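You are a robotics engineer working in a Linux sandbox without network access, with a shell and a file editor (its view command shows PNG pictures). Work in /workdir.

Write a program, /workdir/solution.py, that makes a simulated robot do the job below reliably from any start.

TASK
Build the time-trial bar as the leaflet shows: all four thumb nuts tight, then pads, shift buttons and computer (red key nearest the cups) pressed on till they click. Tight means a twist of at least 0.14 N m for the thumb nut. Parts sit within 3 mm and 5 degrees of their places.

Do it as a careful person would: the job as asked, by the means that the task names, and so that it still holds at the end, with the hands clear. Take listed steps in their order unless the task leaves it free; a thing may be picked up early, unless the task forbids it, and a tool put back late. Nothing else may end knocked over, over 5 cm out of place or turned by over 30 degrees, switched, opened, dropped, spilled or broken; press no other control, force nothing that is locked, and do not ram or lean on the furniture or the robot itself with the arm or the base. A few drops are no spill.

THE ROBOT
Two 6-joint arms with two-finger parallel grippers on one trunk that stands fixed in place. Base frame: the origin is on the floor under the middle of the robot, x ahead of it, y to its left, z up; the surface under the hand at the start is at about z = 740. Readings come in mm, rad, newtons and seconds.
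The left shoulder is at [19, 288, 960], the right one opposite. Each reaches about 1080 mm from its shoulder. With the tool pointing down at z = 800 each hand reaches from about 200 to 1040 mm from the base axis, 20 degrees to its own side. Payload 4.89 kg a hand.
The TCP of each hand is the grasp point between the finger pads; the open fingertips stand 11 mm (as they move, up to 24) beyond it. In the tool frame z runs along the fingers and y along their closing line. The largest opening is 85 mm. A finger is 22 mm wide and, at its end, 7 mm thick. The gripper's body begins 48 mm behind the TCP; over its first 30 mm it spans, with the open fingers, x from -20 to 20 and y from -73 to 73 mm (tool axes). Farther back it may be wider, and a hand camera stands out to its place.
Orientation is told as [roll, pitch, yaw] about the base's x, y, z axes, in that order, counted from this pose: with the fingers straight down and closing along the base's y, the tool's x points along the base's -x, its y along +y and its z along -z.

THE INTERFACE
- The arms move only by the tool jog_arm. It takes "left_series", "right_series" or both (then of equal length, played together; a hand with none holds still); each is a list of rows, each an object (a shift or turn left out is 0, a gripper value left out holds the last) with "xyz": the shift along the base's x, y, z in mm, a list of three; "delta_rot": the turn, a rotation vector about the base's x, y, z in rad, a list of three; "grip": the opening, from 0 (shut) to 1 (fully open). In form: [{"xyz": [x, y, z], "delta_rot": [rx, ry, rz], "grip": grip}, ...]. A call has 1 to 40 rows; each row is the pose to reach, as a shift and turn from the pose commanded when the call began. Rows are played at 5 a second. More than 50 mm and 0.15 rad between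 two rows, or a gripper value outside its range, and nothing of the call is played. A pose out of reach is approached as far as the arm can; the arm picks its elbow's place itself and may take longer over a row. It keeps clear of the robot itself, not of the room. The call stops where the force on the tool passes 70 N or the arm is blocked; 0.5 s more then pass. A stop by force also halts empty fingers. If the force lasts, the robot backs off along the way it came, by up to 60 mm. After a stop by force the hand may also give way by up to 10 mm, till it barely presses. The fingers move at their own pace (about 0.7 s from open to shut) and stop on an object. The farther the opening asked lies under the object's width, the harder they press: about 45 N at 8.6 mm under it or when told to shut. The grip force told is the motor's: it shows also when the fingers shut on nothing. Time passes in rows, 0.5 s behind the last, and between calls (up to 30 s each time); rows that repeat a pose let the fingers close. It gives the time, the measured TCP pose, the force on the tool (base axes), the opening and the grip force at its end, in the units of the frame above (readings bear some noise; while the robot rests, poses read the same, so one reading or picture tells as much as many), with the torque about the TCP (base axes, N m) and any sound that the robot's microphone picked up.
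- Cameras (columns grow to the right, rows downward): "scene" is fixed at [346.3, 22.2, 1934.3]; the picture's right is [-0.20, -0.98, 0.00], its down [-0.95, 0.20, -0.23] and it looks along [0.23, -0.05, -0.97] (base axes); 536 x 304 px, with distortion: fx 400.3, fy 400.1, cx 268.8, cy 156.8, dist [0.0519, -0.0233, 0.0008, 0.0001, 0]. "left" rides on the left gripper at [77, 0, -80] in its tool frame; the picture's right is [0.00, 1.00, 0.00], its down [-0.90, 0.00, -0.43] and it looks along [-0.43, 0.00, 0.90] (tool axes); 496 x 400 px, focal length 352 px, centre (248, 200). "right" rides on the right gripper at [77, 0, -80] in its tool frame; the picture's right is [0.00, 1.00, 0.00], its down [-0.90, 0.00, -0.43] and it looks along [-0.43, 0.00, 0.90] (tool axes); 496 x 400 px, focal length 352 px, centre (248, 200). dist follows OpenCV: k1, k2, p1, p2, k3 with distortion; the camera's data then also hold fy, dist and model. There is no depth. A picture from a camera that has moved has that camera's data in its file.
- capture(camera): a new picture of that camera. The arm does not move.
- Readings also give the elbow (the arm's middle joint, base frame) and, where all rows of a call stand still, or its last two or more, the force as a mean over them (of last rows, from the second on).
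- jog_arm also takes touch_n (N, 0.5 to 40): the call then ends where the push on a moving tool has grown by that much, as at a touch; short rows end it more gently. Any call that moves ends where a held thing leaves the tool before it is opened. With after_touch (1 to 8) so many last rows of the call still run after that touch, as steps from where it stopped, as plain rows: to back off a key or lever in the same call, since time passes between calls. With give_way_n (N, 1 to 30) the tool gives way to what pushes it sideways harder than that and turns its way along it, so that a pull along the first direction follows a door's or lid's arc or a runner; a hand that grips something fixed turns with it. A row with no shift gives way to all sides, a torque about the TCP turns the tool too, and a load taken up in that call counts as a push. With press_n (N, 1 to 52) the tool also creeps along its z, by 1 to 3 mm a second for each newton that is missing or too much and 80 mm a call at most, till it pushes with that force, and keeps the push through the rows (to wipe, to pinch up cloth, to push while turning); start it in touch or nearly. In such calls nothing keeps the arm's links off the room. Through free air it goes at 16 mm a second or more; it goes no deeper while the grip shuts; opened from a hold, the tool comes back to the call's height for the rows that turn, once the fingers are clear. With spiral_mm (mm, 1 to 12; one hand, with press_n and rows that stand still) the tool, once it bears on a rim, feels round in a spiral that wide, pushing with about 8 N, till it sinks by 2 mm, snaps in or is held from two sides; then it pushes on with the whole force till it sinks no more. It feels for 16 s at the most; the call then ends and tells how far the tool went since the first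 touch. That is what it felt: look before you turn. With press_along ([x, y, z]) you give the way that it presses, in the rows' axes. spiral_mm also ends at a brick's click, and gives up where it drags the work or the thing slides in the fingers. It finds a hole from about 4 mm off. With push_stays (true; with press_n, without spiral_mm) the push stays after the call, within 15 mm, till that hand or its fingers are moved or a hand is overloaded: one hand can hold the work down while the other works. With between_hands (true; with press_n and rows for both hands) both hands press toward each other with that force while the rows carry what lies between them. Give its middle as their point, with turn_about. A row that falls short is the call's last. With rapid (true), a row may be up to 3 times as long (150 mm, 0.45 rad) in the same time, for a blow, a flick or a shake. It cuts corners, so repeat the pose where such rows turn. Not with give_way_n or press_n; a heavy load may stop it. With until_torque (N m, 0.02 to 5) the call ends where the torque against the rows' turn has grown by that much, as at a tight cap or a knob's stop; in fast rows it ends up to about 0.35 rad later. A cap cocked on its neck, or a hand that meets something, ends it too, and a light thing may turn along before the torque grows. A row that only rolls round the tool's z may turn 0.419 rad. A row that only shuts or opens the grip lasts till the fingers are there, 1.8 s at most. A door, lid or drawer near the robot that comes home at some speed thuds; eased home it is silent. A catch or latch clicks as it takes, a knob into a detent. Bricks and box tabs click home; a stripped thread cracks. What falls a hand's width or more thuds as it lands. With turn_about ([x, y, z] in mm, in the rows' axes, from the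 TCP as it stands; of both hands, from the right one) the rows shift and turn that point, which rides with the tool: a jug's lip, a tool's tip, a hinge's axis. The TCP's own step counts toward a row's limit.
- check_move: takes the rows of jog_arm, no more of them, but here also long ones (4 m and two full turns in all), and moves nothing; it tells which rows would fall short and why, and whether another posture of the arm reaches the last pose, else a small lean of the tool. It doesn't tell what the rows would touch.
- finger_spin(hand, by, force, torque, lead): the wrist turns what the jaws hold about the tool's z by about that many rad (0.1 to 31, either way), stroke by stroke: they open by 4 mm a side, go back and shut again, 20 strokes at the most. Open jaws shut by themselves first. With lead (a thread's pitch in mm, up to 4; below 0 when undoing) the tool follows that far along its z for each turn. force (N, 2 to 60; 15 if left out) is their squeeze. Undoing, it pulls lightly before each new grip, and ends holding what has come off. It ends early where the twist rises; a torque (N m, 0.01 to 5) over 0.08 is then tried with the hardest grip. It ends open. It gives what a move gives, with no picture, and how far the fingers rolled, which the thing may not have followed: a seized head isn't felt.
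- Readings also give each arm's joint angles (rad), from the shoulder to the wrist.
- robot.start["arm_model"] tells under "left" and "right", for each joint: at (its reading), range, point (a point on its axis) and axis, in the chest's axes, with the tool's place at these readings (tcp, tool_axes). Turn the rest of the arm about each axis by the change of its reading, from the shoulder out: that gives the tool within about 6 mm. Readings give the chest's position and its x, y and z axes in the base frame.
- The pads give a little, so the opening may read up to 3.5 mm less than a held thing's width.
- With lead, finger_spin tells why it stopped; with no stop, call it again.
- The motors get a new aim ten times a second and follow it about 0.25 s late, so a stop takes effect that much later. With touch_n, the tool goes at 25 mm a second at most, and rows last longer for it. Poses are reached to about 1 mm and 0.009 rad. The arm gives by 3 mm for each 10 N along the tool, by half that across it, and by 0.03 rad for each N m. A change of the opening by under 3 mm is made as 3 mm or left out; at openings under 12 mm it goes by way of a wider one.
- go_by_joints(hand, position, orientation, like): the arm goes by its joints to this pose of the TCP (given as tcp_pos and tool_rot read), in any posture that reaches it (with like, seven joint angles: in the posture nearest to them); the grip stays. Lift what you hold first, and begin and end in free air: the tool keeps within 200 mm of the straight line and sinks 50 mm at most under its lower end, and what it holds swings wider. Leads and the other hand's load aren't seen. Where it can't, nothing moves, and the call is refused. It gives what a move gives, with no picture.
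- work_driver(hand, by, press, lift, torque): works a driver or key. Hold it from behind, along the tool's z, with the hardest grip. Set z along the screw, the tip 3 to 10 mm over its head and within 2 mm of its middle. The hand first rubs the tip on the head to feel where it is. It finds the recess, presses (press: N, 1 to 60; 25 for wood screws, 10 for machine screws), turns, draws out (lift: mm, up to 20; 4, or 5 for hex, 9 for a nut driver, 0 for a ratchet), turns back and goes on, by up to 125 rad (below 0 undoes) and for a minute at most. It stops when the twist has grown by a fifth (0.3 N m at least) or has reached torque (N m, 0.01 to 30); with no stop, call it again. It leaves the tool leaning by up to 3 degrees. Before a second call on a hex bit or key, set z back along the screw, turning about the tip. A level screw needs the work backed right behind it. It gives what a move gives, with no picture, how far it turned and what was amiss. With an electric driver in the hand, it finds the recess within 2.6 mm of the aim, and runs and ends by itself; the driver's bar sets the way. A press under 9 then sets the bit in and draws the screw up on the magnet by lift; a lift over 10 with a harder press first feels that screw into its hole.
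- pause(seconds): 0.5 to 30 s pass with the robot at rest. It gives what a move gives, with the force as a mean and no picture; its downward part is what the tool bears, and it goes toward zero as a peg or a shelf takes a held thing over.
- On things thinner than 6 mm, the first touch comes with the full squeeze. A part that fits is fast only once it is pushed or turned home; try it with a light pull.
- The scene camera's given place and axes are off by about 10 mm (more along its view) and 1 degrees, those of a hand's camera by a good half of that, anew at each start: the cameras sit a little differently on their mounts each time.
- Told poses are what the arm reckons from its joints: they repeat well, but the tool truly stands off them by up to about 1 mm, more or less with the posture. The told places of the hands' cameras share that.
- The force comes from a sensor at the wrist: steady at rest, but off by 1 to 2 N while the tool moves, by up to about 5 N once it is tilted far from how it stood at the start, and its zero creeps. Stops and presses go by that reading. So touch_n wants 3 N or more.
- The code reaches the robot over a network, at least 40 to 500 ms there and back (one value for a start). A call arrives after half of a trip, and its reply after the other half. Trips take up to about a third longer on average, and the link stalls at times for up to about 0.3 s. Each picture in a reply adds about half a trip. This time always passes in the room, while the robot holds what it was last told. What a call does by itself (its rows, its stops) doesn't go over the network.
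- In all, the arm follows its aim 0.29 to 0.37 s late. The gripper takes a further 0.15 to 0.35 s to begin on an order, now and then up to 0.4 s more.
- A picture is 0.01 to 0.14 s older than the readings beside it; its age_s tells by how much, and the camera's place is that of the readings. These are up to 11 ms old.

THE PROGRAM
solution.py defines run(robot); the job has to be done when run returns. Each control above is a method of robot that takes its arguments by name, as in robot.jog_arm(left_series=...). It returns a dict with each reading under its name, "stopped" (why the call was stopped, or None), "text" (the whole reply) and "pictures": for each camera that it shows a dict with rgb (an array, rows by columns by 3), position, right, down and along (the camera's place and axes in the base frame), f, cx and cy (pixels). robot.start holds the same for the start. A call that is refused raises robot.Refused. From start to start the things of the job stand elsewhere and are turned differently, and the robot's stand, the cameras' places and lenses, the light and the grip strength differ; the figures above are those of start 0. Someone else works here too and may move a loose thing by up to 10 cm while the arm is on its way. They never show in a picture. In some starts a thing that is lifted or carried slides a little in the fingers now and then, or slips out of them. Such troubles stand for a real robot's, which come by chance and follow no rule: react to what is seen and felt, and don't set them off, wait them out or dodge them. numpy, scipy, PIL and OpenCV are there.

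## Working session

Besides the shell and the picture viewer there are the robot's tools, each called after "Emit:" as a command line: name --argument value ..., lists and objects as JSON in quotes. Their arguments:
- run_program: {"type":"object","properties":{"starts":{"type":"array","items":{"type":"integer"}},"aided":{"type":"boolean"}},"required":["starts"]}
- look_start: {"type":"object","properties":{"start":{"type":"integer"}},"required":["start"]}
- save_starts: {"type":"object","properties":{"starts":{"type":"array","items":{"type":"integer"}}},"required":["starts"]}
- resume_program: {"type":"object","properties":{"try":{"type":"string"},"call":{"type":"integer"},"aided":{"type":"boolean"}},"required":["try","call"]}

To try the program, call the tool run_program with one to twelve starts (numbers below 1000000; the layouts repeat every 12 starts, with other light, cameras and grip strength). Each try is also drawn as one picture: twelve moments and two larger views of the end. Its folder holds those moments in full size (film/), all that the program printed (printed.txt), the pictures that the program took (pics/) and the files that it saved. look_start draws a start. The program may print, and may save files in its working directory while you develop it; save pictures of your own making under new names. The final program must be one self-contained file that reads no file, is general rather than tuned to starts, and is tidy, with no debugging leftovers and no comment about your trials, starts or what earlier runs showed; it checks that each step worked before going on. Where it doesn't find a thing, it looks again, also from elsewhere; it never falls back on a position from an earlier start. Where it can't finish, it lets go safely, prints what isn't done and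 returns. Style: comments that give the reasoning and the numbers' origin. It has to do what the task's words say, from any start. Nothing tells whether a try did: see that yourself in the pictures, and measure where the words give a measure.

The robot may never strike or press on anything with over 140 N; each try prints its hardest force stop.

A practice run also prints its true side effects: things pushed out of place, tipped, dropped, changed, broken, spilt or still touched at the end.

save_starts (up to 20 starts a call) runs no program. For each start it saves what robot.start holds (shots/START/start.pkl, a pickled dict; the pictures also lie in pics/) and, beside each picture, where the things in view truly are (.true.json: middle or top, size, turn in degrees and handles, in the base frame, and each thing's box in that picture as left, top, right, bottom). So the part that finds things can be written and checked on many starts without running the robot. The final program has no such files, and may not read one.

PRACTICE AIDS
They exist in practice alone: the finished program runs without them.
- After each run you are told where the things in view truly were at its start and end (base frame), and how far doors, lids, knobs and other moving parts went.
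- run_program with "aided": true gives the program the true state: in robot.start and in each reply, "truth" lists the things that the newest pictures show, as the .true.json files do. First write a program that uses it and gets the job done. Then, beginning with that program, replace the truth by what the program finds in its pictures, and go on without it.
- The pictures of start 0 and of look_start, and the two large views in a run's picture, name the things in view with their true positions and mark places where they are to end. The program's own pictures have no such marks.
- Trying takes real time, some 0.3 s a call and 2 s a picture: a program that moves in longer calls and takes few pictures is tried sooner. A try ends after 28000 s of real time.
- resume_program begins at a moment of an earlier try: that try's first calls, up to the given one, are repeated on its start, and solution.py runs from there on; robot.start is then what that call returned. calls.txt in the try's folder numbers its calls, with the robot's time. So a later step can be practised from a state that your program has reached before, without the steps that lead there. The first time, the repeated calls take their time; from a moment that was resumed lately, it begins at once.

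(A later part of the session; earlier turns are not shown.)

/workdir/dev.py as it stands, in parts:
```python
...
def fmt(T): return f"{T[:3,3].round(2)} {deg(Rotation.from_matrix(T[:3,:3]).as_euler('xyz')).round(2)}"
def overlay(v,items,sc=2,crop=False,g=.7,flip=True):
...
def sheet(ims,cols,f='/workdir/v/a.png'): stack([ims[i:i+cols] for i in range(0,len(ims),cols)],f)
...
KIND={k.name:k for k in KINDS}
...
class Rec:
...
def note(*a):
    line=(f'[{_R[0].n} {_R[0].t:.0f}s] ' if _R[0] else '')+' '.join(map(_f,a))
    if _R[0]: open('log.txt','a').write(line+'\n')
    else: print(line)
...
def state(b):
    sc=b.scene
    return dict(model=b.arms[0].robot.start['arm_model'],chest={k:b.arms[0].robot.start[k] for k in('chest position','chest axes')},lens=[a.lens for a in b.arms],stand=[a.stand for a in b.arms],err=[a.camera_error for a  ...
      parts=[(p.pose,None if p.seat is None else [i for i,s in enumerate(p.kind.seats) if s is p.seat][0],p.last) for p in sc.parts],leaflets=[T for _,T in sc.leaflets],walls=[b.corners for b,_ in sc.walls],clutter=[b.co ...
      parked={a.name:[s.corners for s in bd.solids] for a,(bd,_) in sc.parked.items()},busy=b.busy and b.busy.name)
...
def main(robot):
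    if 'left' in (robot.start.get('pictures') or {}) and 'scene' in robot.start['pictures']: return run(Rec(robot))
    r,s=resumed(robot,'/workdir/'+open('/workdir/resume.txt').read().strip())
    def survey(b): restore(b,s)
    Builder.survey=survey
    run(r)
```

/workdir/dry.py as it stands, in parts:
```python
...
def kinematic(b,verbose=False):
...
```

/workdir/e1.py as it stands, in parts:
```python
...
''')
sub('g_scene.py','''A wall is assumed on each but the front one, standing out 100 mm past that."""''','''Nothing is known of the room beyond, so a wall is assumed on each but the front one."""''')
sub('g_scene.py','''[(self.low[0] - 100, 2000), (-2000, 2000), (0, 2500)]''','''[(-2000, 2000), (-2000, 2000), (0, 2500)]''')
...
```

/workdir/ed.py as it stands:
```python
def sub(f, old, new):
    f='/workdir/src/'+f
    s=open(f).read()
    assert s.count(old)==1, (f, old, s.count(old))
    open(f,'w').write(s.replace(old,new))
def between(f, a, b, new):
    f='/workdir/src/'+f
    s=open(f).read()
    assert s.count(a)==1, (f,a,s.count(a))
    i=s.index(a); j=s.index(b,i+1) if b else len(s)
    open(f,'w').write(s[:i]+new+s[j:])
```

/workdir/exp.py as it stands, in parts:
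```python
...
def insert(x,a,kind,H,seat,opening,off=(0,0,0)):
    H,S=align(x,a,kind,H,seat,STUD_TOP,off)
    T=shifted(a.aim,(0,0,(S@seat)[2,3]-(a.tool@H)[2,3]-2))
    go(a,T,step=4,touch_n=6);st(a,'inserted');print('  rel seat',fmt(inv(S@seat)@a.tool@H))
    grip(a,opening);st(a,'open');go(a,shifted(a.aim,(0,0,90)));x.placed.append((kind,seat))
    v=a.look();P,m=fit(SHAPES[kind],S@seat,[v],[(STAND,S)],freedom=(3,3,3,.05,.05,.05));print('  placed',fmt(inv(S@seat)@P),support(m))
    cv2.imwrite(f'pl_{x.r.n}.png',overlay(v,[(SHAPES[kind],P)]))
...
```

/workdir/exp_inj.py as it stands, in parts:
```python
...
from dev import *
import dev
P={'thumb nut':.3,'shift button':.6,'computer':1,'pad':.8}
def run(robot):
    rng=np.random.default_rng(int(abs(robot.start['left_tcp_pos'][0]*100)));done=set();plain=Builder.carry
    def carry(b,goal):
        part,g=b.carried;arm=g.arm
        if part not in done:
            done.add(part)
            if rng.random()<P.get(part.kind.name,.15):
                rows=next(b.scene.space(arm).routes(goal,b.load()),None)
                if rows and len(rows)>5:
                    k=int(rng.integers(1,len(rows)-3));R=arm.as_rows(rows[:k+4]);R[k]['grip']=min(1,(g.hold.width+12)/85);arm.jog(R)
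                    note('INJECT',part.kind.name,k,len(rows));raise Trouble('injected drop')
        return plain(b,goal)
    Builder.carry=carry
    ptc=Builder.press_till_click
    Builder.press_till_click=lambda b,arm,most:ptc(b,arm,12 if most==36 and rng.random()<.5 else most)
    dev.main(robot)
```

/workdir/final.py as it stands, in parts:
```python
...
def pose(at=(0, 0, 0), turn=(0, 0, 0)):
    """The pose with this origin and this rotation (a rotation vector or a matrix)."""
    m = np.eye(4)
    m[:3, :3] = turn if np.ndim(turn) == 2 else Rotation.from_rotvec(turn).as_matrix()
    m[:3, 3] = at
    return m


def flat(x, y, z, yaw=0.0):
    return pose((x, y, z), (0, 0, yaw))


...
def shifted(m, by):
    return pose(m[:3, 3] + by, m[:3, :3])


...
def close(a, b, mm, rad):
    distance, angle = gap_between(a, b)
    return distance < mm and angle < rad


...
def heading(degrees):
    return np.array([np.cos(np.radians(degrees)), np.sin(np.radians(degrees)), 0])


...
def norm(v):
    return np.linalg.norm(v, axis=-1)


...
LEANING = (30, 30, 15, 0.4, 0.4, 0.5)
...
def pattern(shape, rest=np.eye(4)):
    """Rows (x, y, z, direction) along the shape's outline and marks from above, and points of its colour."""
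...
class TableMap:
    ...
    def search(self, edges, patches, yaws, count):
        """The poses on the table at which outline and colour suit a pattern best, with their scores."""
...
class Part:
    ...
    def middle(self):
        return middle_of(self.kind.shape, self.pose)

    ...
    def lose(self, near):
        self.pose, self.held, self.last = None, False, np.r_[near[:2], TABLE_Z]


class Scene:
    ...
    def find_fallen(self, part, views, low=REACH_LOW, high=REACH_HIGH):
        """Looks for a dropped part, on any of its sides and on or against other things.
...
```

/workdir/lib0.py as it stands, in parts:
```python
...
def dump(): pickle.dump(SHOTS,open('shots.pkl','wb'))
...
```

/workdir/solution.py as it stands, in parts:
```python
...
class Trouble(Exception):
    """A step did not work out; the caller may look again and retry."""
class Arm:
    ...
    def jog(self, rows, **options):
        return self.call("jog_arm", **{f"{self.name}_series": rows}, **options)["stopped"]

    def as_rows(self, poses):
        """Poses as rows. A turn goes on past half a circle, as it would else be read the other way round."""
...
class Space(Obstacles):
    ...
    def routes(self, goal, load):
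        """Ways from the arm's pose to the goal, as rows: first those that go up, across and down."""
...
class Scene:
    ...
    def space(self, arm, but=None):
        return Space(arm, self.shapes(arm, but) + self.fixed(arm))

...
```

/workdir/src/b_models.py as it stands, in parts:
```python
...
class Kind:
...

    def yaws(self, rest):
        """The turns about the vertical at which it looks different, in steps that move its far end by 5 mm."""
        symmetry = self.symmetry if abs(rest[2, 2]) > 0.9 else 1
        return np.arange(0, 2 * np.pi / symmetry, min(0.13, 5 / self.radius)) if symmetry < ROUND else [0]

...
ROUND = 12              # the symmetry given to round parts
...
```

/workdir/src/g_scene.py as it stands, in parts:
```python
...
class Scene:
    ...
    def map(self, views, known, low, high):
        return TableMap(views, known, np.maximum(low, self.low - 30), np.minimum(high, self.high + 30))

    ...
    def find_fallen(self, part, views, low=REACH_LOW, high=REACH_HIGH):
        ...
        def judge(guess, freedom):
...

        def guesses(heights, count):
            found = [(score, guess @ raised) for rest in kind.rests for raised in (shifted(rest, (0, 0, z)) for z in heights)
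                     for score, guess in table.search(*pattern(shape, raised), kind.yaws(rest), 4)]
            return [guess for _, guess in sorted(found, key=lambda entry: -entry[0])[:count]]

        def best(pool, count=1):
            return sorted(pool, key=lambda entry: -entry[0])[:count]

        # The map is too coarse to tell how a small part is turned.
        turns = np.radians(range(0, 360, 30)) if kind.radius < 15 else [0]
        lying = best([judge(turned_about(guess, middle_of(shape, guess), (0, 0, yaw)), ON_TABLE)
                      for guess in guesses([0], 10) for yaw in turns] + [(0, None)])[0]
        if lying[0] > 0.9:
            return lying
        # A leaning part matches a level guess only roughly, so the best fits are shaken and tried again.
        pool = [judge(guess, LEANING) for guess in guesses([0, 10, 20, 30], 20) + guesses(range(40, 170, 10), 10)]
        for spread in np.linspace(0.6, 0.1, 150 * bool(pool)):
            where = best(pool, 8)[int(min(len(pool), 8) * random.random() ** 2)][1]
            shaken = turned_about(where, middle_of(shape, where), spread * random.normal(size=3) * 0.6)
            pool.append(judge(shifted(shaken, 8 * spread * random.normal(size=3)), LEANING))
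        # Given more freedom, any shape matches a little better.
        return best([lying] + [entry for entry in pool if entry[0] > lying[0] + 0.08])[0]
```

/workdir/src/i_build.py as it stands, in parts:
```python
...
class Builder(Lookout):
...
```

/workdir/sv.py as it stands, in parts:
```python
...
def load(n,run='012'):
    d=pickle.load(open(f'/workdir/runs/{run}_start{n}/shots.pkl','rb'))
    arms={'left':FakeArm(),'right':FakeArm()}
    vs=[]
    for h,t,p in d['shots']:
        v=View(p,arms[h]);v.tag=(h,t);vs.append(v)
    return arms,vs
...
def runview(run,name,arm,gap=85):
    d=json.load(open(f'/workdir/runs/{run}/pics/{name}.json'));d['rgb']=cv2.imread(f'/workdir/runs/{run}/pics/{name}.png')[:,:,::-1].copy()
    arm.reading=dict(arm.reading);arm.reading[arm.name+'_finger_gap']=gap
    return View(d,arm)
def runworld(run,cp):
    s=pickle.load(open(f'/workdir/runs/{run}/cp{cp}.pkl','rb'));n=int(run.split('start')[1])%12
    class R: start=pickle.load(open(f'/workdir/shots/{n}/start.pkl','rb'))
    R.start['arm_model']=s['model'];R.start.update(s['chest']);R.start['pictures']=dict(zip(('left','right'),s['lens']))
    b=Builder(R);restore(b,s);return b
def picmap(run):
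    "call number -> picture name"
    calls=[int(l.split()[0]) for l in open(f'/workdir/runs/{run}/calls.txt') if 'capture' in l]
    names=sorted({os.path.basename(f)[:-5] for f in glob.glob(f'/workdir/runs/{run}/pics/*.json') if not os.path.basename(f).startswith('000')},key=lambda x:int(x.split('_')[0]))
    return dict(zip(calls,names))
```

View /workdir/v/a.png

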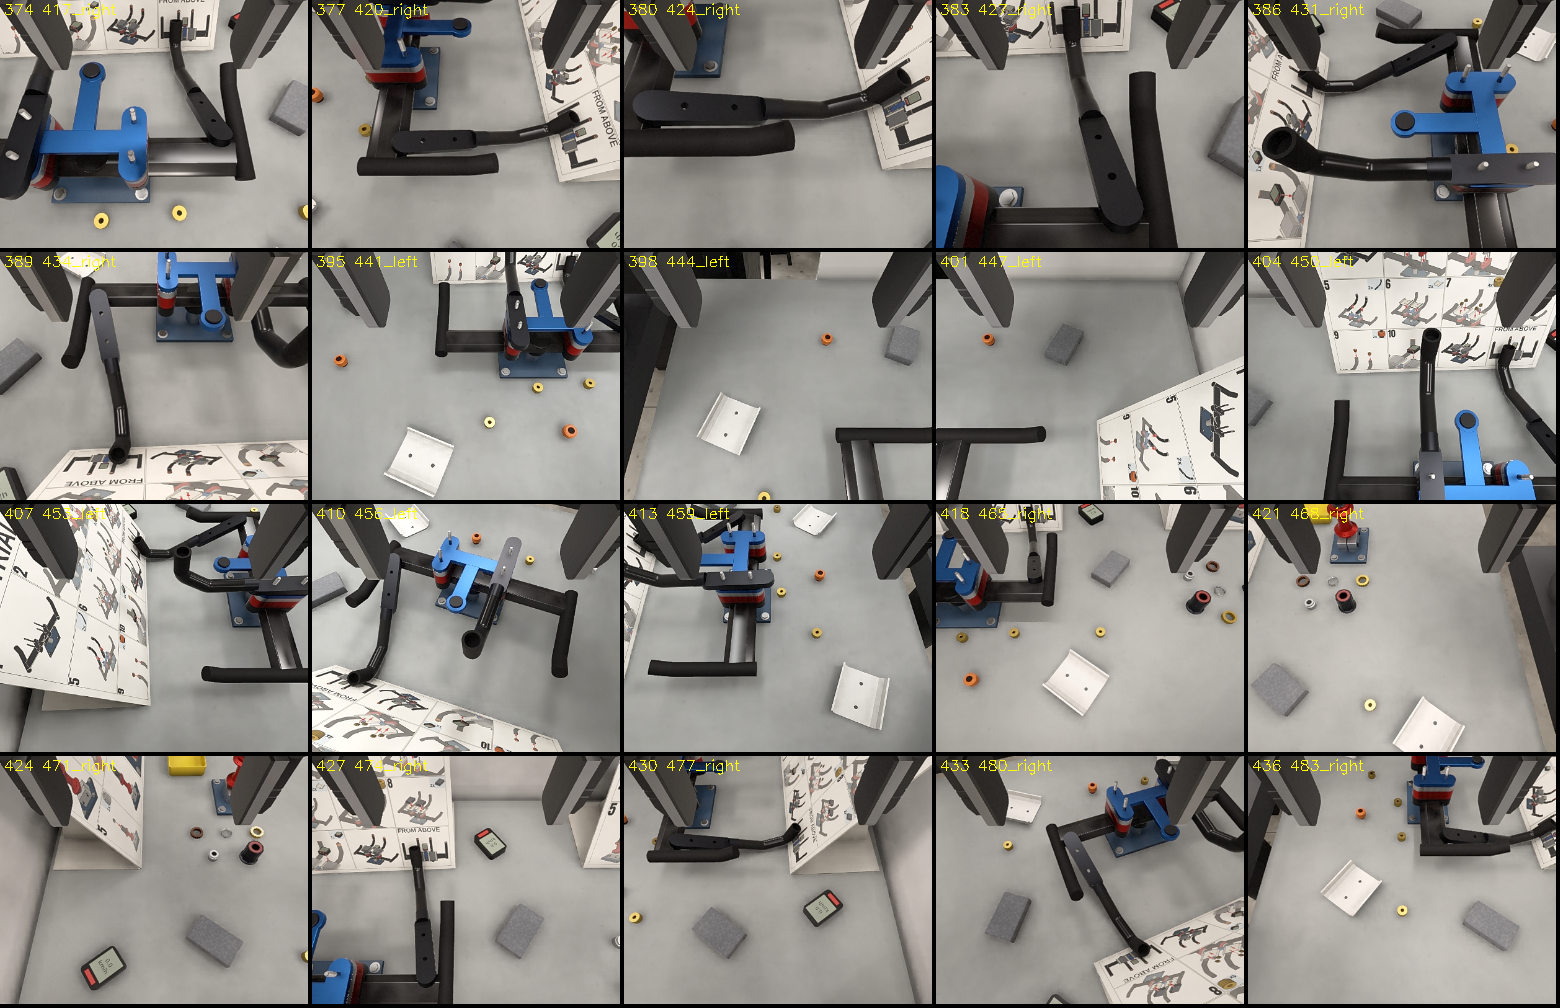

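```bash
cd /workdir && cat > replay.py <<'E'
from sv import *
import dev
def survey_from(run):
    n=int(run.split('start')[1]);pm=picmap(run)
    class R: start=pickle.load(open(f'/workdir/shots/{n%12}/start.pkl','rb'))
    lens={}
    for h in ('left','right'):
        p=next(p for p in pm.values() if p.endswith(h));d=json.load(open(f'/workdir/runs/{run}/pics/{p}.json'));d['rgb']=cv2.imread(f'/workdir/runs/{run}/pics/{p}.png')[:,:,::-1].copy();lens[h]=d
    R.start['pictures']=lens
    b=Builder(R);b.park=lambda arm:None
    names=[p for c,p in pm.items() if c<110]
    def look_from(arm,tool):
        for p in names:
            if p.endswith(arm.name):
                v=runview(run,p,arm)
                if close(v.tool,tool,12,.06): names.remove(p);return [v]
        return []
    b.look_from=look_from;b.confirm=lambda p,v:True
    b.survey();del b.look_from,b.confirm,b.park
    return b
if __name__=='__main__':
    run=sys.argv[1];b=survey_from(run);pickle.dump(state(b),open(f'runs/{run}/cp0.pkl','wb'))
E
sed -i 's/^import dev$/import dev,sys/' replay.py; time python3 replay.py 036_start98 | cut -c1-150
```

```text
stand right [549.54  63.71 740.05] [-0.12  0.05 -0.03] [-0.86 -5.48 -0.76] [-0.29 -0.02  0.36] 0.93
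stand left [547.92  64.19 739.86] [ 0.05  0.12 -0.01] [ 4.96 -0.18  8.13] [-0.16 -0.11 -0.  ] 0.96
room [ -347.5 -1015. ] [442.5 595. ] 1
  found computer 0.77 [ 846.78 -207.55  739.9 ] [   0.      0.03 -144.67]
  found red riser 0.75 [ 442.08 -339.88  741.41] [ 0.    0.01 73.52]
  found red riser 0.74 [446.58 156.31 740.09] [  0.02   0.05 102.27]
  found silver riser 0.70 [ 658.15 -369.18  740.35] [ 0.01  0.   36.7 ]
  found cup 0.67 [338.82 281.68 741.36] [ 0.06  0.01 68.39]
  found bridge 0.64 [674.28 -12.67 739.62] [-0.04  0.13 94.09]
  found shift button 0.63 [387.02  17.22 740.14] [-0.02  0.03  6.72]
  found silver riser 0.62 [437.88 485.78 740.57] [  0.    -0.01 139.45]
  found cup 0.61 [ 383.61 -176.07  740.53] [ 0.04  0.06 54.2 ]
  found extension 0.61 [ 661.2  -110.99  739.72] [  -0.01   -0.17 -160.63]
  found thumb nut 0.60 [640.65 145.66 739.7 ] [  0.02  -0.01 -14.29]
  found extension 0.60 [554.39 354.92 740.49] [-0.03  0.11 -2.43]
  found thumb nut 0.58 [475.24  59.86 740.07] [0.   0.   8.98]
  found shift button 0.53 [533.93 465.97 740.5 ] [ 0.02 -0.    6.61]
  found pad 0.51 [ 650.36 -253.2   739.43] [ -0.05   0.08 143.45]
  found pad 0.41 [700.82 457.06 739.46] [-0.08  0.09 64.98]
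  found thumb nut 0.47 [ 484.37 -223.78  740.52] [ 0.01 -0.   -5.55]
  found thumb nut 0.40 [484.5  -46.14 739.9 ] [-0.01 -0.    5.13]
real	0m15.821s
user	0m17.992s
sys	0m2.209s
```

```bash
cd /workdir && cat > t80.py <<'E'
from drops import *
def case98():
    run='036_start98';b=runworld(run,0);sc=b.scene;P=lambda n:[p for p in sc.parts if p.kind.name==n]
    for n in('red riser','silver riser','bridge'):
        for p,s in zip(P(n),KIND[n].seats): p.pose=None;p.seat=s
    e=P('extension');e[0].pose=None;e[0].seat=KIND['extension'].seats[0];part=e[1];part.lose(np.array([620,-60,0]));part.fell=True
    nut=min(P('thumb nut'),key=lambda p:norm(p.middle[:2]-(642,146)));nut.pose=flat(405,160,740)
    R=b.arms[1]
    return b,part,[runview(run,p,R) for p in('417_right','420_right')],[runview(run,p,R) for p in('424_right','427_right')],[runview(run,p,R) for p in('431_right','434_right')]
if __name__=='__main__':
    b,part,v1,v2,v3=case98();sc=b.scene;ims=[]
    t0=time.time();bel,w=sc.find_fallen(part,v1,part.last[:2]-300,part.last[:2]+300);print(bel,fmt(w),time.time()-t0)
    ims+=[overlay(v,[(part.kind.shape,w)],sc=1) for v in v1]
    part.pose=w;m=part.middle;r=part.kind.radius+40
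    bel,w=sc.find_fallen(part,v2,m[:2]-r,m[:2]+r);print(bel,fmt(w),time.time()-t0)
    ims+=[overlay(v,[(part.kind.shape,w)],sc=1) for v in v2]
    part.pose=None
    bel,w=sc.find_fallen(part,v1+v2+v3,part.last[:2]-300,part.last[:2]+300);print(bel,fmt(w),time.time()-t0)
    ims+=[overlay(v,[(part.kind.shape,w)],sc=1) for v in v3]
    sheet(ims,3)
E
python3 t80.py
```

```text
0.9677057291502055 [608.65 -86.63 793.85] [ 5.21 24.17 12.45] 27.3036527633667
0.386142306172841 [631.77 -94.   739.74] [ 0.1   0.11 18.6 ] 51.55428743362427
0.39248510215578825 [610.43 -91.87 740.11] [-0.19 -0.18 14.31] 88.88930797576904
```

View /workdir/v/a.png

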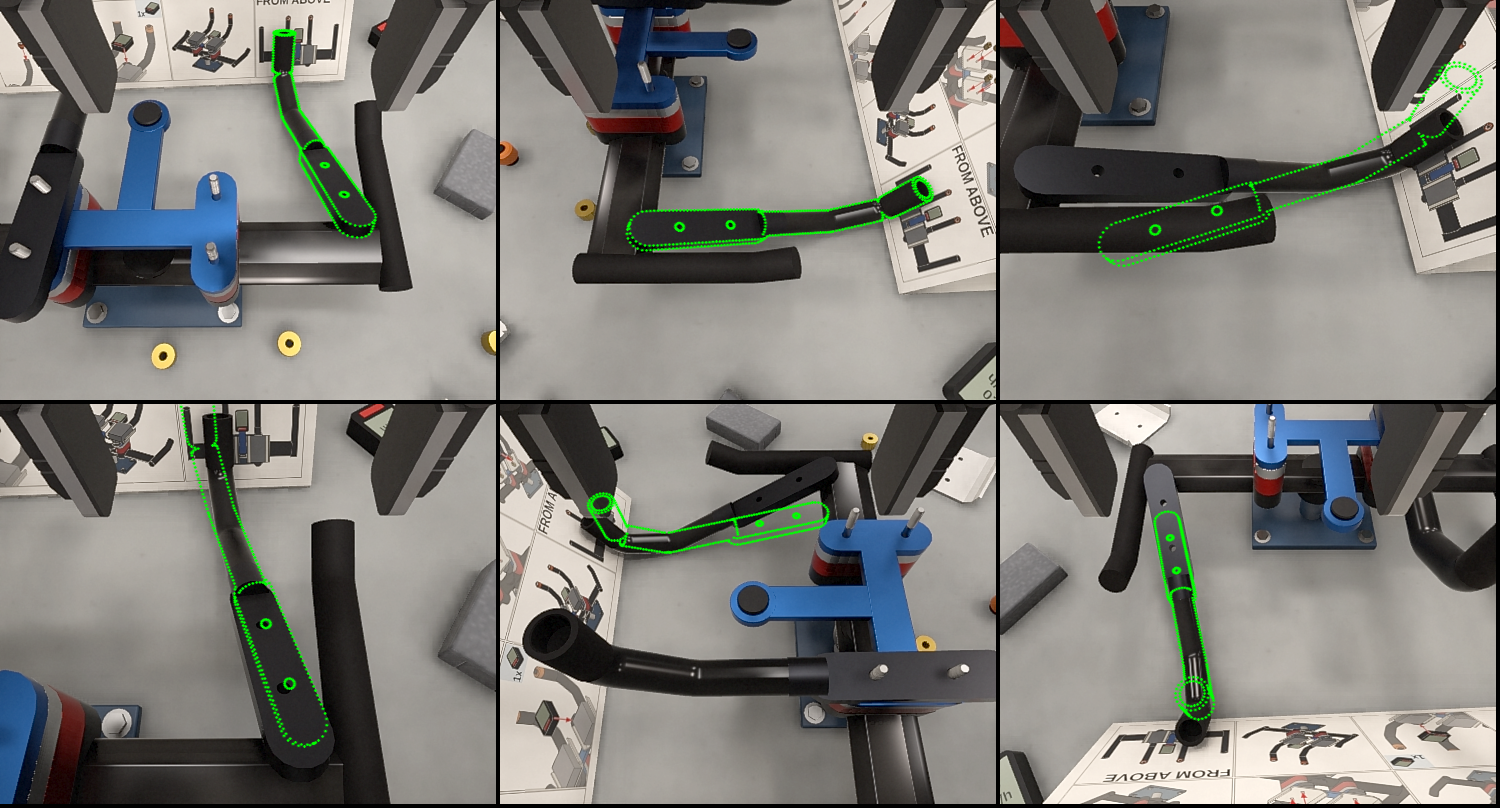

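```bash
cd /workdir && cat exp_drop.py; python3 - <<'E'
from ed import *
sub('g_scene.py','''        def guesses(heights, count):
            found = [(score, guess @ raised) for rest in kind.rests for raised in (shifted(rest, (0, 0, z)) for z in heights)
                     for score, guess in table.search(*pattern(shape, raised), kind.yaws(rest), 4)]
            return [guess for _, guess in sorted(found, key=lambda entry: -entry[0])[:count]]
''','''        def guesses(rests, heights, count):
            found = [(score, guess @ raised) for rest in rests for raised in (shifted(rest, (0, 0, z)) for z in heights)
                     for score, guess in table.search(*pattern(shape, raised), kind.yaws(rest), 4)]
            return [guess for _, guess in best(found, count)]
''')
sub('g_scene.py','''for guess in guesses([0], 10) for yaw''','''for guess in guesses(kind.rests, [0], 10) for yaw''')
sub('g_scene.py','''        # A leaning part matches a level guess only roughly, so the best fits are shaken and tried again.
        pool = [judge(guess, LEANING) for guess in guesses([0, 10, 20, 30], 20) + guesses(range(40, 170, 10), 10)]
''','''        pool = [judge(guess, LEANING) for guess in (
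            *guesses(kind.rests, [0, 10, 20, 30], 20), *guesses(kind.rests, range(40, 170, 10), 10),
            *guesses(kind.slants(), [0], 20), *[part.pose] * (part.pose is not None))]
        # A leaning part matches its guess only roughly, so the best fits are shaken and tried again.
''')
sub('b_models.py','''    def yaws(self, rest):
        """The turns about the vertical at which it looks different, in steps that move its far end by 5 mm."""
        symmetry = self.symmetry if abs(rest[2, 2]) > 0.9 else 1
''','''    def slants(self):
        """Its poses with one end on the plane z = 0 and the other propped up; none for the round parts."""
        downs = [-(pose(turn=np.radians(tilt) * heading(way)) @ rest)[2, :3] for rest in self.rests
                 for tilt in (14, 28, 44) for way in range(0, 360, 90)]
        return list(map(self.lying, downs)) if self.symmetry < ROUND else []

    def yaws(self, rest):
        """The turns about the vertical at which it looks different, in steps that move its far end by 5 mm."""
        symmetry = self.symmetry if abs(rest[2, 2]) > 0.99 else 1
''')
E
python3 t80.py
```

```text
import sys; sys.path.insert(0,'/workdir')
from dev import *
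import dev
def run(robot):
    b=Builder(Rec(robot));b.survey();sc=b.scene;rng=np.random.default_rng(int(abs(b.arms[0].stand[0,3]*100)));checkpoint(b);out=[]
    todo=sorted(sc.loose(),key=lambda p:rng.random())
    for part in todo:
        try:
            kind=part.kind
            if part.pose is None or (kind.name=='extension' and norm(part.pose[:2,3]-(532,85))<20): continue
            seat=kind.seats[rng.integers(len(kind.seats))]
            g=b.seating_grasp(kind,seat,b.spaces(part),part.pose)
            if g is None: continue
            turned=b.seat_turn(g.arm,kind,seat,g.hold,g.held)[1]
            if not b.take(part,g): continue
            g=b.carried[1];arm=g.arm
            rows=next(sc.space(arm).routes(arm.stand@at_height(turned,kind.hover)@inv(g.held),b.load()))
            k=int(rng.integers(1,max(2,len(rows)-4)))
            R=arm.as_rows(rows[:min(len(rows),k+5)]);R[k]['grip']=min(1,(g.hold.width+12)/85);arm.jog(R)
            b.carried=None;part.lose(arm.tool[:3,3]);part.fell=True;at=arm.tool
            robot.pause(seconds=1.5);b.lift_clear(arm);views=[];truths={}
            for _ in range(4):
                views+=b.look_at(b.arms_for(part.last),kind.shape,pose(part.last),None,340,views)
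                for t in b.arms[0].robot.last.get('truth') or []: truths[tuple(t['centre'])]=t
            note('DROP',kind.name,k,len(rows),at)
            out.append(dict(kind=kind.name,at=at,last=part.last,state=state(b),views=[(v.arm.name,v.told,v.gap,v.rgb) for v in views],truth=list(truths.values())))
            part.last=None;pickle.dump(out,open('drops.pkl','wb'))
        except (Trouble,StopIteration) as e:
            note('TROUBLE',e)
            try: b.recover()
            except Trouble as e: note('TROUBLE2',e);break
0.969816980844919 [608.63 -86.62 793.85] [ 5.29 24.18 12.45] 40.845601320266724
0.9178383473547906 [608.87 -86.41 793.96] [ 5.01 24.38 12.4 ] 74.72722578048706
0.9311481393720128 [608.82 -86.43 793.87] [ 5.16 24.29 12.46] 124.69338583946228
```

```bash
cd /workdir && cat > t81.py <<'E'
from t80 import *
from dry import kinematic
b,part,*_=case98();part.pose=pose((608.8,-86.5,793.9),Rotation.from_euler('xyz',(5.2,24.2,12.4),degrees=True).as_matrix());part.last=None
kinematic(b,True);b.fill(part.kind,part.kind.seats[1]);print('ok')
E
python3 t81.py | cut -c1-160 | tail -12
cat > exp_camp.py <<'E'
import sys; sys.path.insert(0,'/workdir')
from dev import *
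import dev
def run(robot):
    rng=np.random.default_rng(int(abs(robot.start['left_tcp_pos'][0]*100)));done=set();plain=Builder.carry;dev.print=lambda *a:None;res=[]
    def carry(b,goal):
        part,g=b.carried;arm=g.arm;to_seat=norm((goal-arm.stand)[:2,3])<230 and goal[2,3]>880
        if part not in done and (to_seat or rng.random()<.2):
            done.add(part)
            rows=next(b.scene.space(arm).routes(goal,b.load()),None)
            if rows and len(rows)>5 and rng.random()<(.5 if 'riser' in part.kind.name else .9):
                k=int(rng.integers(1,len(rows)-2));R=arm.as_rows(rows[:k+3]);R[k]['grip']=min(1,(g.hold.width+12)/85);arm.jog(R)
                note('INJECT',part.kind.name,k,len(rows));res.append(part.kind.name[:3]);raise Trouble('injected drop')
        return plain(b,goal)
    Builder.carry=carry
    hunt=Builder.hunt
    def hunt2(b,part):
        pickle.dump((state(b),[p.fell for p in b.scene.parts],b.scene.parts.index(part)),open(f'hunt{dev._R[0].n}.pkl','wb'));note('HUNT',part.kind.name);hunt(b,part)
    Builder.hunt=hunt2
    fill=Builder.fill
    def fill2(b,kind,seat):
        try: fill(b,kind,seat)
        except Trouble as e:
            note('FAILED',e);res.append('FAIL:'+kind.name)
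            if kind.fastening=='stack': raise
    Builder.fill=fill2;dev.ATTEMPTS=11
    dev.main(robot);print(' '.join(res))
E
cp exp_camp.py solution.py
```

```text
    set aside extension [608.8 -86.5 793.9] [ 5.2 24.2 12.4] 14 True
[extension right [112.0, 0.0, 12.0] t5 r7.4]      take extension right hold[112.0, 0.0, 12.0] tilt 4.74 room 7.39 1
      gripped 21.40 0.1 [0. 0. 0.] [0. 0. 0.] [-0.  0. -0.]
>      take extension right hold[38.0, 0.0, 6.0] tilt 0.00 room 7.62 1
      gripped 28.00 0.1 [0. 0. 0.] [0. 0. 0.] [-0.  0.  0.]
.ok
```

Emit:
run_program --starts '[100,101,102,103,104,105,106,107]'

```text
start 100: the program ran to its end; ended at 2231 s after 1008 calls; force stops 0; side effects: none; picture: runs/037_start100/film.png
truly, at the start (base frame, mm): tall red riser middle [970.0, 417.0, 750.0], turned 106.0 degrees; tall red riser middle [860.0, -272.0, 750.0], turned 76.0 degrees; short silver riser middle [728.0, 421.0, 745.0], turned 143.0 degrees; short silver riser middle [739.0, -340.0, 745.0], turned -21.0 degrees; blue bridge middle [810.0, 101.0, 746.0], turned -76.0 degrees; bar extension middle [538.0, 145.0, 782.0], turned 176.0 degrees; bar extension middle [476.0, -140.0, 782.0], turned -11.0 degrees; white arm cup middle [663.0, 272.0, 750.0], turned -138.0 degrees; white arm cup middle [626.0, -346.0, 750.0], turned -90.0 degrees; thumb nut middle [519.0, 309.0, 746.0], turned 141.0 degrees; thumb nut middle [864.0, 349.0, 746.0], turned -138.0 degrees; grey arm pad middle [833.0, 262.0, 750.0], turned 24.0 degrees; orange shift button middle [760.0, -21.0, 752.0], turned -75.0 degrees; thumb nut middle [886.0, -120.0, 746.0], turned -144.0 degrees; thumb nut middle [593.0, 25.0, 746.0], turned -126.0 degrees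; grey arm pad middle [773.0, -107.0, 750.0], turned 168.0 degrees
truly, at the end (base frame, mm): tall red riser middle [700.0, 70.0, 830.0], turned 90.0 degrees; tall red riser middle [700.0, -40.0, 830.0], turned -90.0 degrees; short silver riser middle [700.0, 69.0, 845.0], turned 90.0 degrees; short silver riser middle [700.0, -40.0, 845.0], turned -90.0 degrees; blue bridge middle [733.0, 14.0, 856.0], turned -90.0 degrees; bar extension middle [766.0, -39.0, 899.0], turned -90.0 degrees; bar extension middle [764.0, 69.0, 900.0], turned -90.0 degrees; white arm cup middle [587.0, 314.0, 750.0], turned -85.0 degrees; white arm cup middle [701.0, 70.0, 880.0], turned -90.0 degrees; thumb nut middle [519.0, 309.0, 746.0], turned 141.0 degrees; thumb nut middle [865.0, 346.0, 746.0], turned -140.0 degrees; grey arm pad middle [833.0, 262.0, 750.0], turned 24.0 degrees; orange shift button middle [550.0, -18.0, 752.0], turned -86.0 degrees; thumb nut middle [886.0, -120.0, 746.0], turned -144.0 degrees; thumb nut middle [593.0, 25.0, 746.0], turned -126.0 degrees; grey arm pad middle [795.0, -146.0, 750.0], turned 169.0 degrees
red red sil bri ext ext cup FAIL:cup

start 101: the program ran to its end; ended at 2632 s after 1189 calls; force stops 0; side effects: none; picture: runs/037_start101/film.png
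truly, at the start (base frame, mm): tall red riser middle [867.0, 447.0, 750.0], turned -139.0 degrees; tall red riser middle [536.0, -319.0, 750.0], turned -150.0 degrees; short silver riser middle [835.0, 93.0, 745.0], turned -12.0 degrees; short silver riser middle [1031.0, -415.0, 745.0], turned -21.0 degrees; blue bridge middle [880.0, -83.0, 746.0], turned 95.0 degrees; bar extension middle [650.0, 156.0, 782.0], turned 97.0 degrees; bar extension middle [819.0, -276.0, 782.0], turned -77.0 degrees; white arm cup middle [615.0, 287.0, 750.0], turned 69.0 degrees; white arm cup middle [582.0, -145.0, 750.0], turned 116.0 degrees; thumb nut middle [796.0, 318.0, 746.0], turned -84.0 degrees; thumb nut middle [652.0, 63.0, 746.0], turned -91.0 degrees; grey arm pad middle [897.0, 239.0, 750.0], turned 161.0 degrees; orange shift button middle [1083.0, 238.0, 752.0], turned -133.0 degrees; thumb nut middle [679.0, -3.0, 746.0], turned 92.0 degrees; thumb nut middle [664.0, -336.0, 746.0], turned -5.0 degrees; grey arm pad middle [812.0, -419.0, 750.0], turned -67.0 degrees
truly, at the end (base frame, mm): 
sil ext ext cup cup FAIL:cup

start 102: the program ran to its end; ended at 4127 s after 1977 calls; force stops 1, the hardest at 82 N; side effects: tt nut10 on the floor; hs scrap was pushed out of place; picture: runs/037_start102/film.png
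truly, at the start (base frame, mm): tall red riser middle [683.0, 335.0, 750.0], turned 82.0 degrees; tall red riser middle [713.0, -506.0, 750.0], turned -178.0 degrees; short silver riser middle [507.0, 147.0, 745.0], turned 37.0 degrees; short silver riser middle [515.0, -335.0, 745.0], turned -107.0 degrees; blue bridge middle [836.0, -98.0, 746.0], turned -90.0 degrees; bar extension middle [724.0, 140.0, 782.0], turned -67.0 degrees; bar extension middle [718.0, -273.0, 782.0], turned -102.0 degrees; white arm cup middle [775.0, 436.0, 750.0], turned 41.0 degrees; white arm cup middle [688.0, -389.0, 750.0], turned -8.0 degrees; thumb nut middle [629.0, -14.0, 746.0], turned -74.0 degrees; thumb nut middle [508.0, -24.0, 746.0], turned -51.0 degrees; grey arm pad middle [959.0, 274.0, 750.0], turned 9.0 degrees; orange shift button middle [792.0, 45.0, 752.0], turned -175.0 degrees; thumb nut middle [632.0, -175.0, 746.0], turned -162.0 degrees; thumb nut middle [485.0, -422.0, 746.0], turned -43.0 degrees; grey arm pad middle [796.0, -498.0, 750.0], turned 166.0 degrees
truly, at the end (base frame, mm): tall red riser middle [700.0, -140.0, 830.0], turned -90.0 degrees; tall red riser middle [700.0, -31.0, 830.0], turned -90.0 degrees; short silver riser middle [700.0, -31.0, 845.0], turned 90.0 degrees; short silver riser middle [700.0, -140.0, 845.0], turned -90.0 degrees; blue bridge middle [733.0, -86.0, 856.0], turned -90.0 degrees; bar extension middle [764.0, -30.0, 900.0], turned -90.0 degrees; bar extension middle [764.0, -141.0, 900.0], turned -90.0 degrees; white arm cup middle [700.0, -141.0, 880.0], turned 90.0 degrees; white arm cup middle [701.0, -30.0, 880.0], turned -90.0 degrees; grey arm pad middle [700.0, -141.0, 884.0], turned -90.0 degrees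; orange shift button middle [741.0, 121.0, 752.0], turned 116.0 degrees; grey arm pad middle [701.0, -30.0, 884.0], turned 89.0 degrees; orange shift button middle [872.0, -140.0, 949.0], turned 1.0 degrees; bike computer middle [792.0, -86.0, 867.0], turned -90.0 degrees
red sil sil bri ext ext cup cup thu thu thu FAIL:thumb nut pad pad shi shi FAIL:shift button com

start 103: the program ran to its end; ended at 3781 s after 1792 calls; force stops 13, the hardest at 360 N; side effects: tt button1 on the floor; picture: runs/037_start103/film.png
truly, at the start (base frame, mm): tall red riser middle [486.0, 203.0, 750.0], turned -131.0 degrees; tall red riser middle [500.0, -195.0, 750.0], turned -51.0 degrees; short silver riser middle [853.0, 559.0, 745.0], turned -119.0 degrees; short silver riser middle [515.0, -322.0, 745.0], turned 12.0 degrees; blue bridge middle [783.0, 47.0, 746.0], turned -96.0 degrees; bar extension middle [764.0, 322.0, 782.0], turned -91.0 degrees; bar extension middle [722.0, -170.0, 782.0], turned -107.0 degrees; white arm cup middle [646.0, 525.0, 750.0], turned -19.0 degrees; white arm cup middle [455.0, -15.0, 750.0], turned 124.0 degrees; thumb nut middle [453.0, 355.0, 746.0], turned -28.0 degrees; thumb nut middle [634.0, 274.0, 746.0], turned 38.0 degrees; grey arm pad middle [858.0, 464.0, 750.0], turned -69.0 degrees; orange shift button middle [705.0, 179.0, 752.0], turned 154.0 degrees; thumb nut middle [598.0, 166.0, 746.0], turned -57.0 degrees; thumb nut middle [853.0, -62.0, 746.0], turned -105.0 degrees; grey arm pad middle [764.0, -283.0, 750.0], turned -97.0 degrees
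truly, at the end (base frame, mm): tall red riser middle [650.0, 120.0, 830.0], turned -90.0 degrees; blue bridge middle [683.0, 65.0, 856.0], turned -90.0 degrees; bar extension middle [714.0, 120.0, 900.0], turned -90.0 degrees; bar extension middle [714.0, 10.0, 900.0], turned -90.0 degrees; white arm cup middle [650.0, 10.0, 880.0], turned -90.0 degrees; white arm cup middle [651.0, 121.0, 880.0], turned 90.0 degrees; grey arm pad middle [651.0, 121.0, 884.0], turned -90.0 degrees; orange shift button middle [822.0, 119.0, 949.0], turned 62.0 degrees; grey arm pad middle [650.0, 10.0, 884.0], turned -90.0 degrees; bike computer middle [742.0, 65.0, 867.0], turned -90.0 degrees
red ext ext com cup cup thu thu pad pad shi shi FAIL:shift button

start 104: the program ran to its end; ended at 976 s after 481 calls; force stops 0; side effects: none; picture: runs/037_start104/film.png
truly, at the start (base frame, mm): tall red riser middle [727.0, 174.0, 750.0], turned -54.0 degrees; tall red riser middle [667.0, -230.0, 750.0], turned 167.0 degrees; short silver riser middle [619.0, 238.0, 745.0], turned -92.0 degrees; short silver riser middle [856.0, -476.0, 745.0], turned -106.0 degrees; blue bridge middle [732.0, -22.0, 746.0], turned -87.0 degrees; bar extension middle [583.0, 447.0, 782.0], turned -105.0 degrees; bar extension middle [675.0, -340.0, 782.0], turned -83.0 degrees; white arm cup middle [424.0, 180.0, 750.0], turned 5.0 degrees; white arm cup middle [394.0, -390.0, 750.0], turned 78.0 degrees; thumb nut middle [647.0, 146.0, 746.0], turned -169.0 degrees; thumb nut middle [508.0, -210.0, 746.0], turned 94.0 degrees; grey arm pad middle [805.0, 359.0, 750.0], turned 157.0 degrees; orange shift button middle [677.0, 308.0, 752.0], turned -49.0 degrees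; thumb nut middle [560.0, 21.0, 746.0], turned -20.0 degrees; thumb nut middle [398.0, -280.0, 746.0], turned -25.0 degrees; grey arm pad middle [659.0, -424.0, 750.0], turned -92.0 degrees
truly, at the end (base frame, mm): tall red riser middle [600.0, -31.0, 830.0], turned 90.0 degrees; tall red riser middle [600.0, -140.0, 830.0], turned 90.0 degrees; short silver riser middle [600.0, -31.0, 845.0], turned 90.0 degrees; short silver riser middle [708.0, 1.0, 745.0], turned 68.0 degrees; blue bridge middle [754.0, 189.0, 746.0], turned 135.0 degrees; bar extension middle [583.0, 447.0, 782.0], turned -105.0 degrees; bar extension middle [482.0, -499.0, 782.0], turned 0.0 degrees; white arm cup middle [424.0, 180.0, 750.0], turned 5.0 degrees; white arm cup middle [394.0, -390.0, 750.0], turned 78.0 degrees; thumb nut middle [654.0, 150.0, 746.0], turned -143.0 degrees; thumb nut middle [508.0, -210.0, 746.0], turned 94.0 degrees; grey arm pad middle [805.0, 359.0, 750.0], turned 157.0 degrees; orange shift button middle [677.0, 308.0, 752.0], turned -49.0 degrees; thumb nut middle [560.0, 21.0, 746.0], turned -20.0 degrees; thumb nut middle [398.0, -280.0, 746.0], turned -25.0 degrees; grey arm pad middle [659.0, -424.0, 750.0], turned -92.0 degrees
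red sil sil FAIL:silver riser

start 105: the program ran to its end; ended at 4441 s after 1765 calls; force stops 2, the hardest at 75 N; side effects: none; picture: runs/037_start105/film.png
truly, at the start (base frame, mm): tall red riser middle [514.0, 75.0, 750.0], turned -24.0 degrees; tall red riser middle [448.0, -175.0, 750.0], turned -127.0 degrees; short silver riser middle [768.0, 246.0, 745.0], turned -145.0 degrees; short silver riser middle [751.0, -470.0, 745.0], turned 88.0 degrees; blue bridge middle [744.0, -10.0, 746.0], turned -88.0 degrees; bar extension middle [505.0, 334.0, 782.0], turned 57.0 degrees; bar extension middle [750.0, -262.0, 782.0], turned -96.0 degrees; white arm cup middle [823.0, 362.0, 750.0], turned 159.0 degrees; white arm cup middle [537.0, -285.0, 750.0], turned -96.0 degrees; thumb nut middle [517.0, 151.0, 746.0], turned 8.0 degrees; thumb nut middle [536.0, -204.0, 746.0], turned 23.0 degrees; grey arm pad middle [657.0, 125.0, 750.0], turned -100.0 degrees; orange shift button middle [700.0, 320.0, 752.0], turned -66.0 degrees; thumb nut middle [444.0, -276.0, 746.0], turned 28.0 degrees; thumb nut middle [713.0, -128.0, 746.0], turned -8.0 degrees; grey arm pad middle [710.0, -356.0, 750.0], turned -70.0 degrees
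truly, at the end (base frame, mm): tall red riser middle [600.0, -40.0, 830.0], turned -90.0 degrees; blue bridge middle [633.0, 15.0, 856.0], turned -90.0 degrees; bar extension middle [664.0, 70.0, 900.0], turned -90.0 degrees; bar extension middle [664.0, -40.0, 900.0], turned -90.0 degrees; white arm cup middle [600.0, 69.0, 880.0], turned 90.0 degrees; white arm cup middle [600.0, -41.0, 880.0], turned -90.0 degrees; thumb nut middle [622.0, -40.0, 880.0], turned -10.0 degrees; grey arm pad middle [524.0, 55.0, 767.0], turned -171.0 degrees; orange shift button middle [772.0, 70.0, 949.0], turned 71.0 degrees; thumb nut middle [578.0, -40.0, 880.0], turned 140.0 degrees; grey arm pad middle [600.0, 69.0, 884.0], turned -90.0 degrees; orange shift button middle [772.0, -40.0, 949.0], turned -89.0 degrees; bike computer middle [692.0, 15.0, 867.0], turned -90.0 degrees
sil sil thu bri ext pad cup thu thu thu pad FAIL:pad shi shi com

start 106: the program ran to its end; ended at 2217 s after 1164 calls; force stops 0; side effects: none; picture: runs/037_start106/film.png
truly, at the start (base frame, mm): tall red riser middle [792.0, 312.0, 750.0], turned 104.0 degrees; tall red riser middle [587.0, -428.0, 750.0], turned -45.0 degrees; short silver riser middle [718.0, 42.0, 745.0], turned -129.0 degrees; short silver riser middle [477.0, -506.0, 745.0], turned -23.0 degrees; blue bridge middle [681.0, -92.0, 746.0], turned -90.0 degrees; bar extension middle [443.0, 124.0, 782.0], turned 85.0 degrees; bar extension middle [646.0, -292.0, 782.0], turned -90.0 degrees; white arm cup middle [514.0, 334.0, 750.0], turned -98.0 degrees; white arm cup middle [333.0, -337.0, 750.0], turned -114.0 degrees; thumb nut middle [374.0, -59.0, 746.0], turned 131.0 degrees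; thumb nut middle [612.0, 341.0, 746.0], turned 33.0 degrees; grey arm pad middle [704.0, 211.0, 750.0], turned -162.0 degrees; orange shift button middle [640.0, -218.0, 752.0], turned 55.0 degrees; thumb nut middle [512.0, -166.0, 746.0], turned -177.0 degrees; thumb nut middle [488.0, -278.0, 746.0], turned 116.0 degrees; grey arm pad middle [774.0, -469.0, 750.0], turned -74.0 degrees
truly, at the end (base frame, mm): tall red riser middle [550.0, -31.0, 830.0], turned -90.0 degrees; tall red riser middle [550.0, -140.0, 830.0], turned -90.0 degrees; short silver riser middle [550.0, -140.0, 845.0], turned -90.0 degrees; blue bridge middle [583.0, -85.0, 856.0], turned -90.0 degrees; bar extension middle [614.0, -30.0, 900.0], turned -90.0 degrees; bar extension middle [615.0, -141.0, 899.0], turned -90.0 degrees; white arm cup middle [499.0, 180.0, 750.0], turned 106.0 degrees; white arm cup middle [550.0, -31.0, 880.0], turned -90.0 degrees; thumb nut middle [374.0, -59.0, 746.0], turned 131.0 degrees; thumb nut middle [612.0, 341.0, 746.0], turned 33.0 degrees; grey arm pad middle [704.0, 211.0, 750.0], turned -162.0 degrees; orange shift button middle [640.0, -218.0, 752.0], turned 55.0 degrees; thumb nut middle [487.0, -166.0, 746.0], turned -176.0 degrees; thumb nut middle [488.0, -278.0, 746.0], turned 116.0 degrees; grey arm pad middle [774.0, -469.0, 750.0], turned -74.0 degrees; orange shift button middle [642.0, 55.0, 752.0], turned 179.0 degrees
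red sil ext ext cup cup FAIL:cup

start 107: the program ran to its end; ended at 1933 s after 982 calls; force stops 0; side effects: none; picture: runs/037_start107/film.png
truly, at the start (base frame, mm): tall red riser middle [546.0, 392.0, 750.0], turned -103.0 degrees; tall red riser middle [477.0, -541.0, 750.0], turned 65.0 degrees; short silver riser middle [453.0, 477.0, 745.0], turned -142.0 degrees; short silver riser middle [752.0, -547.0, 745.0], turned -90.0 degrees; blue bridge middle [712.0, 75.0, 746.0], turned 24.0 degrees; bar extension middle [658.0, 225.0, 782.0], turned -93.0 degrees; bar extension middle [444.0, -158.0, 782.0], turned 73.0 degrees; white arm cup middle [609.0, 307.0, 750.0], turned -94.0 degrees; white arm cup middle [482.0, -383.0, 750.0], turned -155.0 degrees; thumb nut middle [541.0, 71.0, 746.0], turned -53.0 degrees; thumb nut middle [492.0, 171.0, 746.0], turned 42.0 degrees; grey arm pad middle [651.0, 438.0, 750.0], turned -30.0 degrees; orange shift button middle [795.0, 336.0, 752.0], turned -57.0 degrees; thumb nut middle [532.0, -6.0, 746.0], turned -173.0 degrees; thumb nut middle [580.0, -259.0, 746.0], turned -119.0 degrees; grey arm pad middle [927.0, -403.0, 750.0], turned -140.0 degrees
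truly, at the end (base frame, mm): tall red riser middle [599.0, -90.0, 830.0], turned -91.0 degrees; short silver riser middle [599.0, -90.0, 845.0], turned -91.0 degrees; blue bridge middle [633.0, -35.0, 856.0], turned -90.0 degrees; bar extension middle [663.0, 20.0, 900.0], turned -90.0 degrees; bar extension middle [666.0, -90.0, 898.0], turned -90.0 degrees; white arm cup middle [600.0, 20.0, 880.0], turned -90.0 degrees; white arm cup middle [450.0, -178.0, 750.0], turned -139.0 degrees; thumb nut middle [541.0, 71.0, 746.0], turned -53.0 degrees; thumb nut middle [492.0, 171.0, 746.0], turned 42.0 degrees; grey arm pad middle [651.0, 438.0, 750.0], turned -30.0 degrees; orange shift button middle [795.0, 336.0, 752.0], turned -57.0 degrees; thumb nut middle [535.0, -5.0, 746.0], turned -175.0 degrees; thumb nut middle [580.0, -259.0, 746.0], turned -119.0 degrees; grey arm pad middle [927.0, -403.0, 750.0], turned -140.0 degrees; orange shift button middle [685.0, -157.0, 752.0], turned -177.0 degrees; bike computer middle [706.0, -385.0, 749.0], turned 178.0 degrees
red sil bri ext ext cup cup FAIL:cup
```

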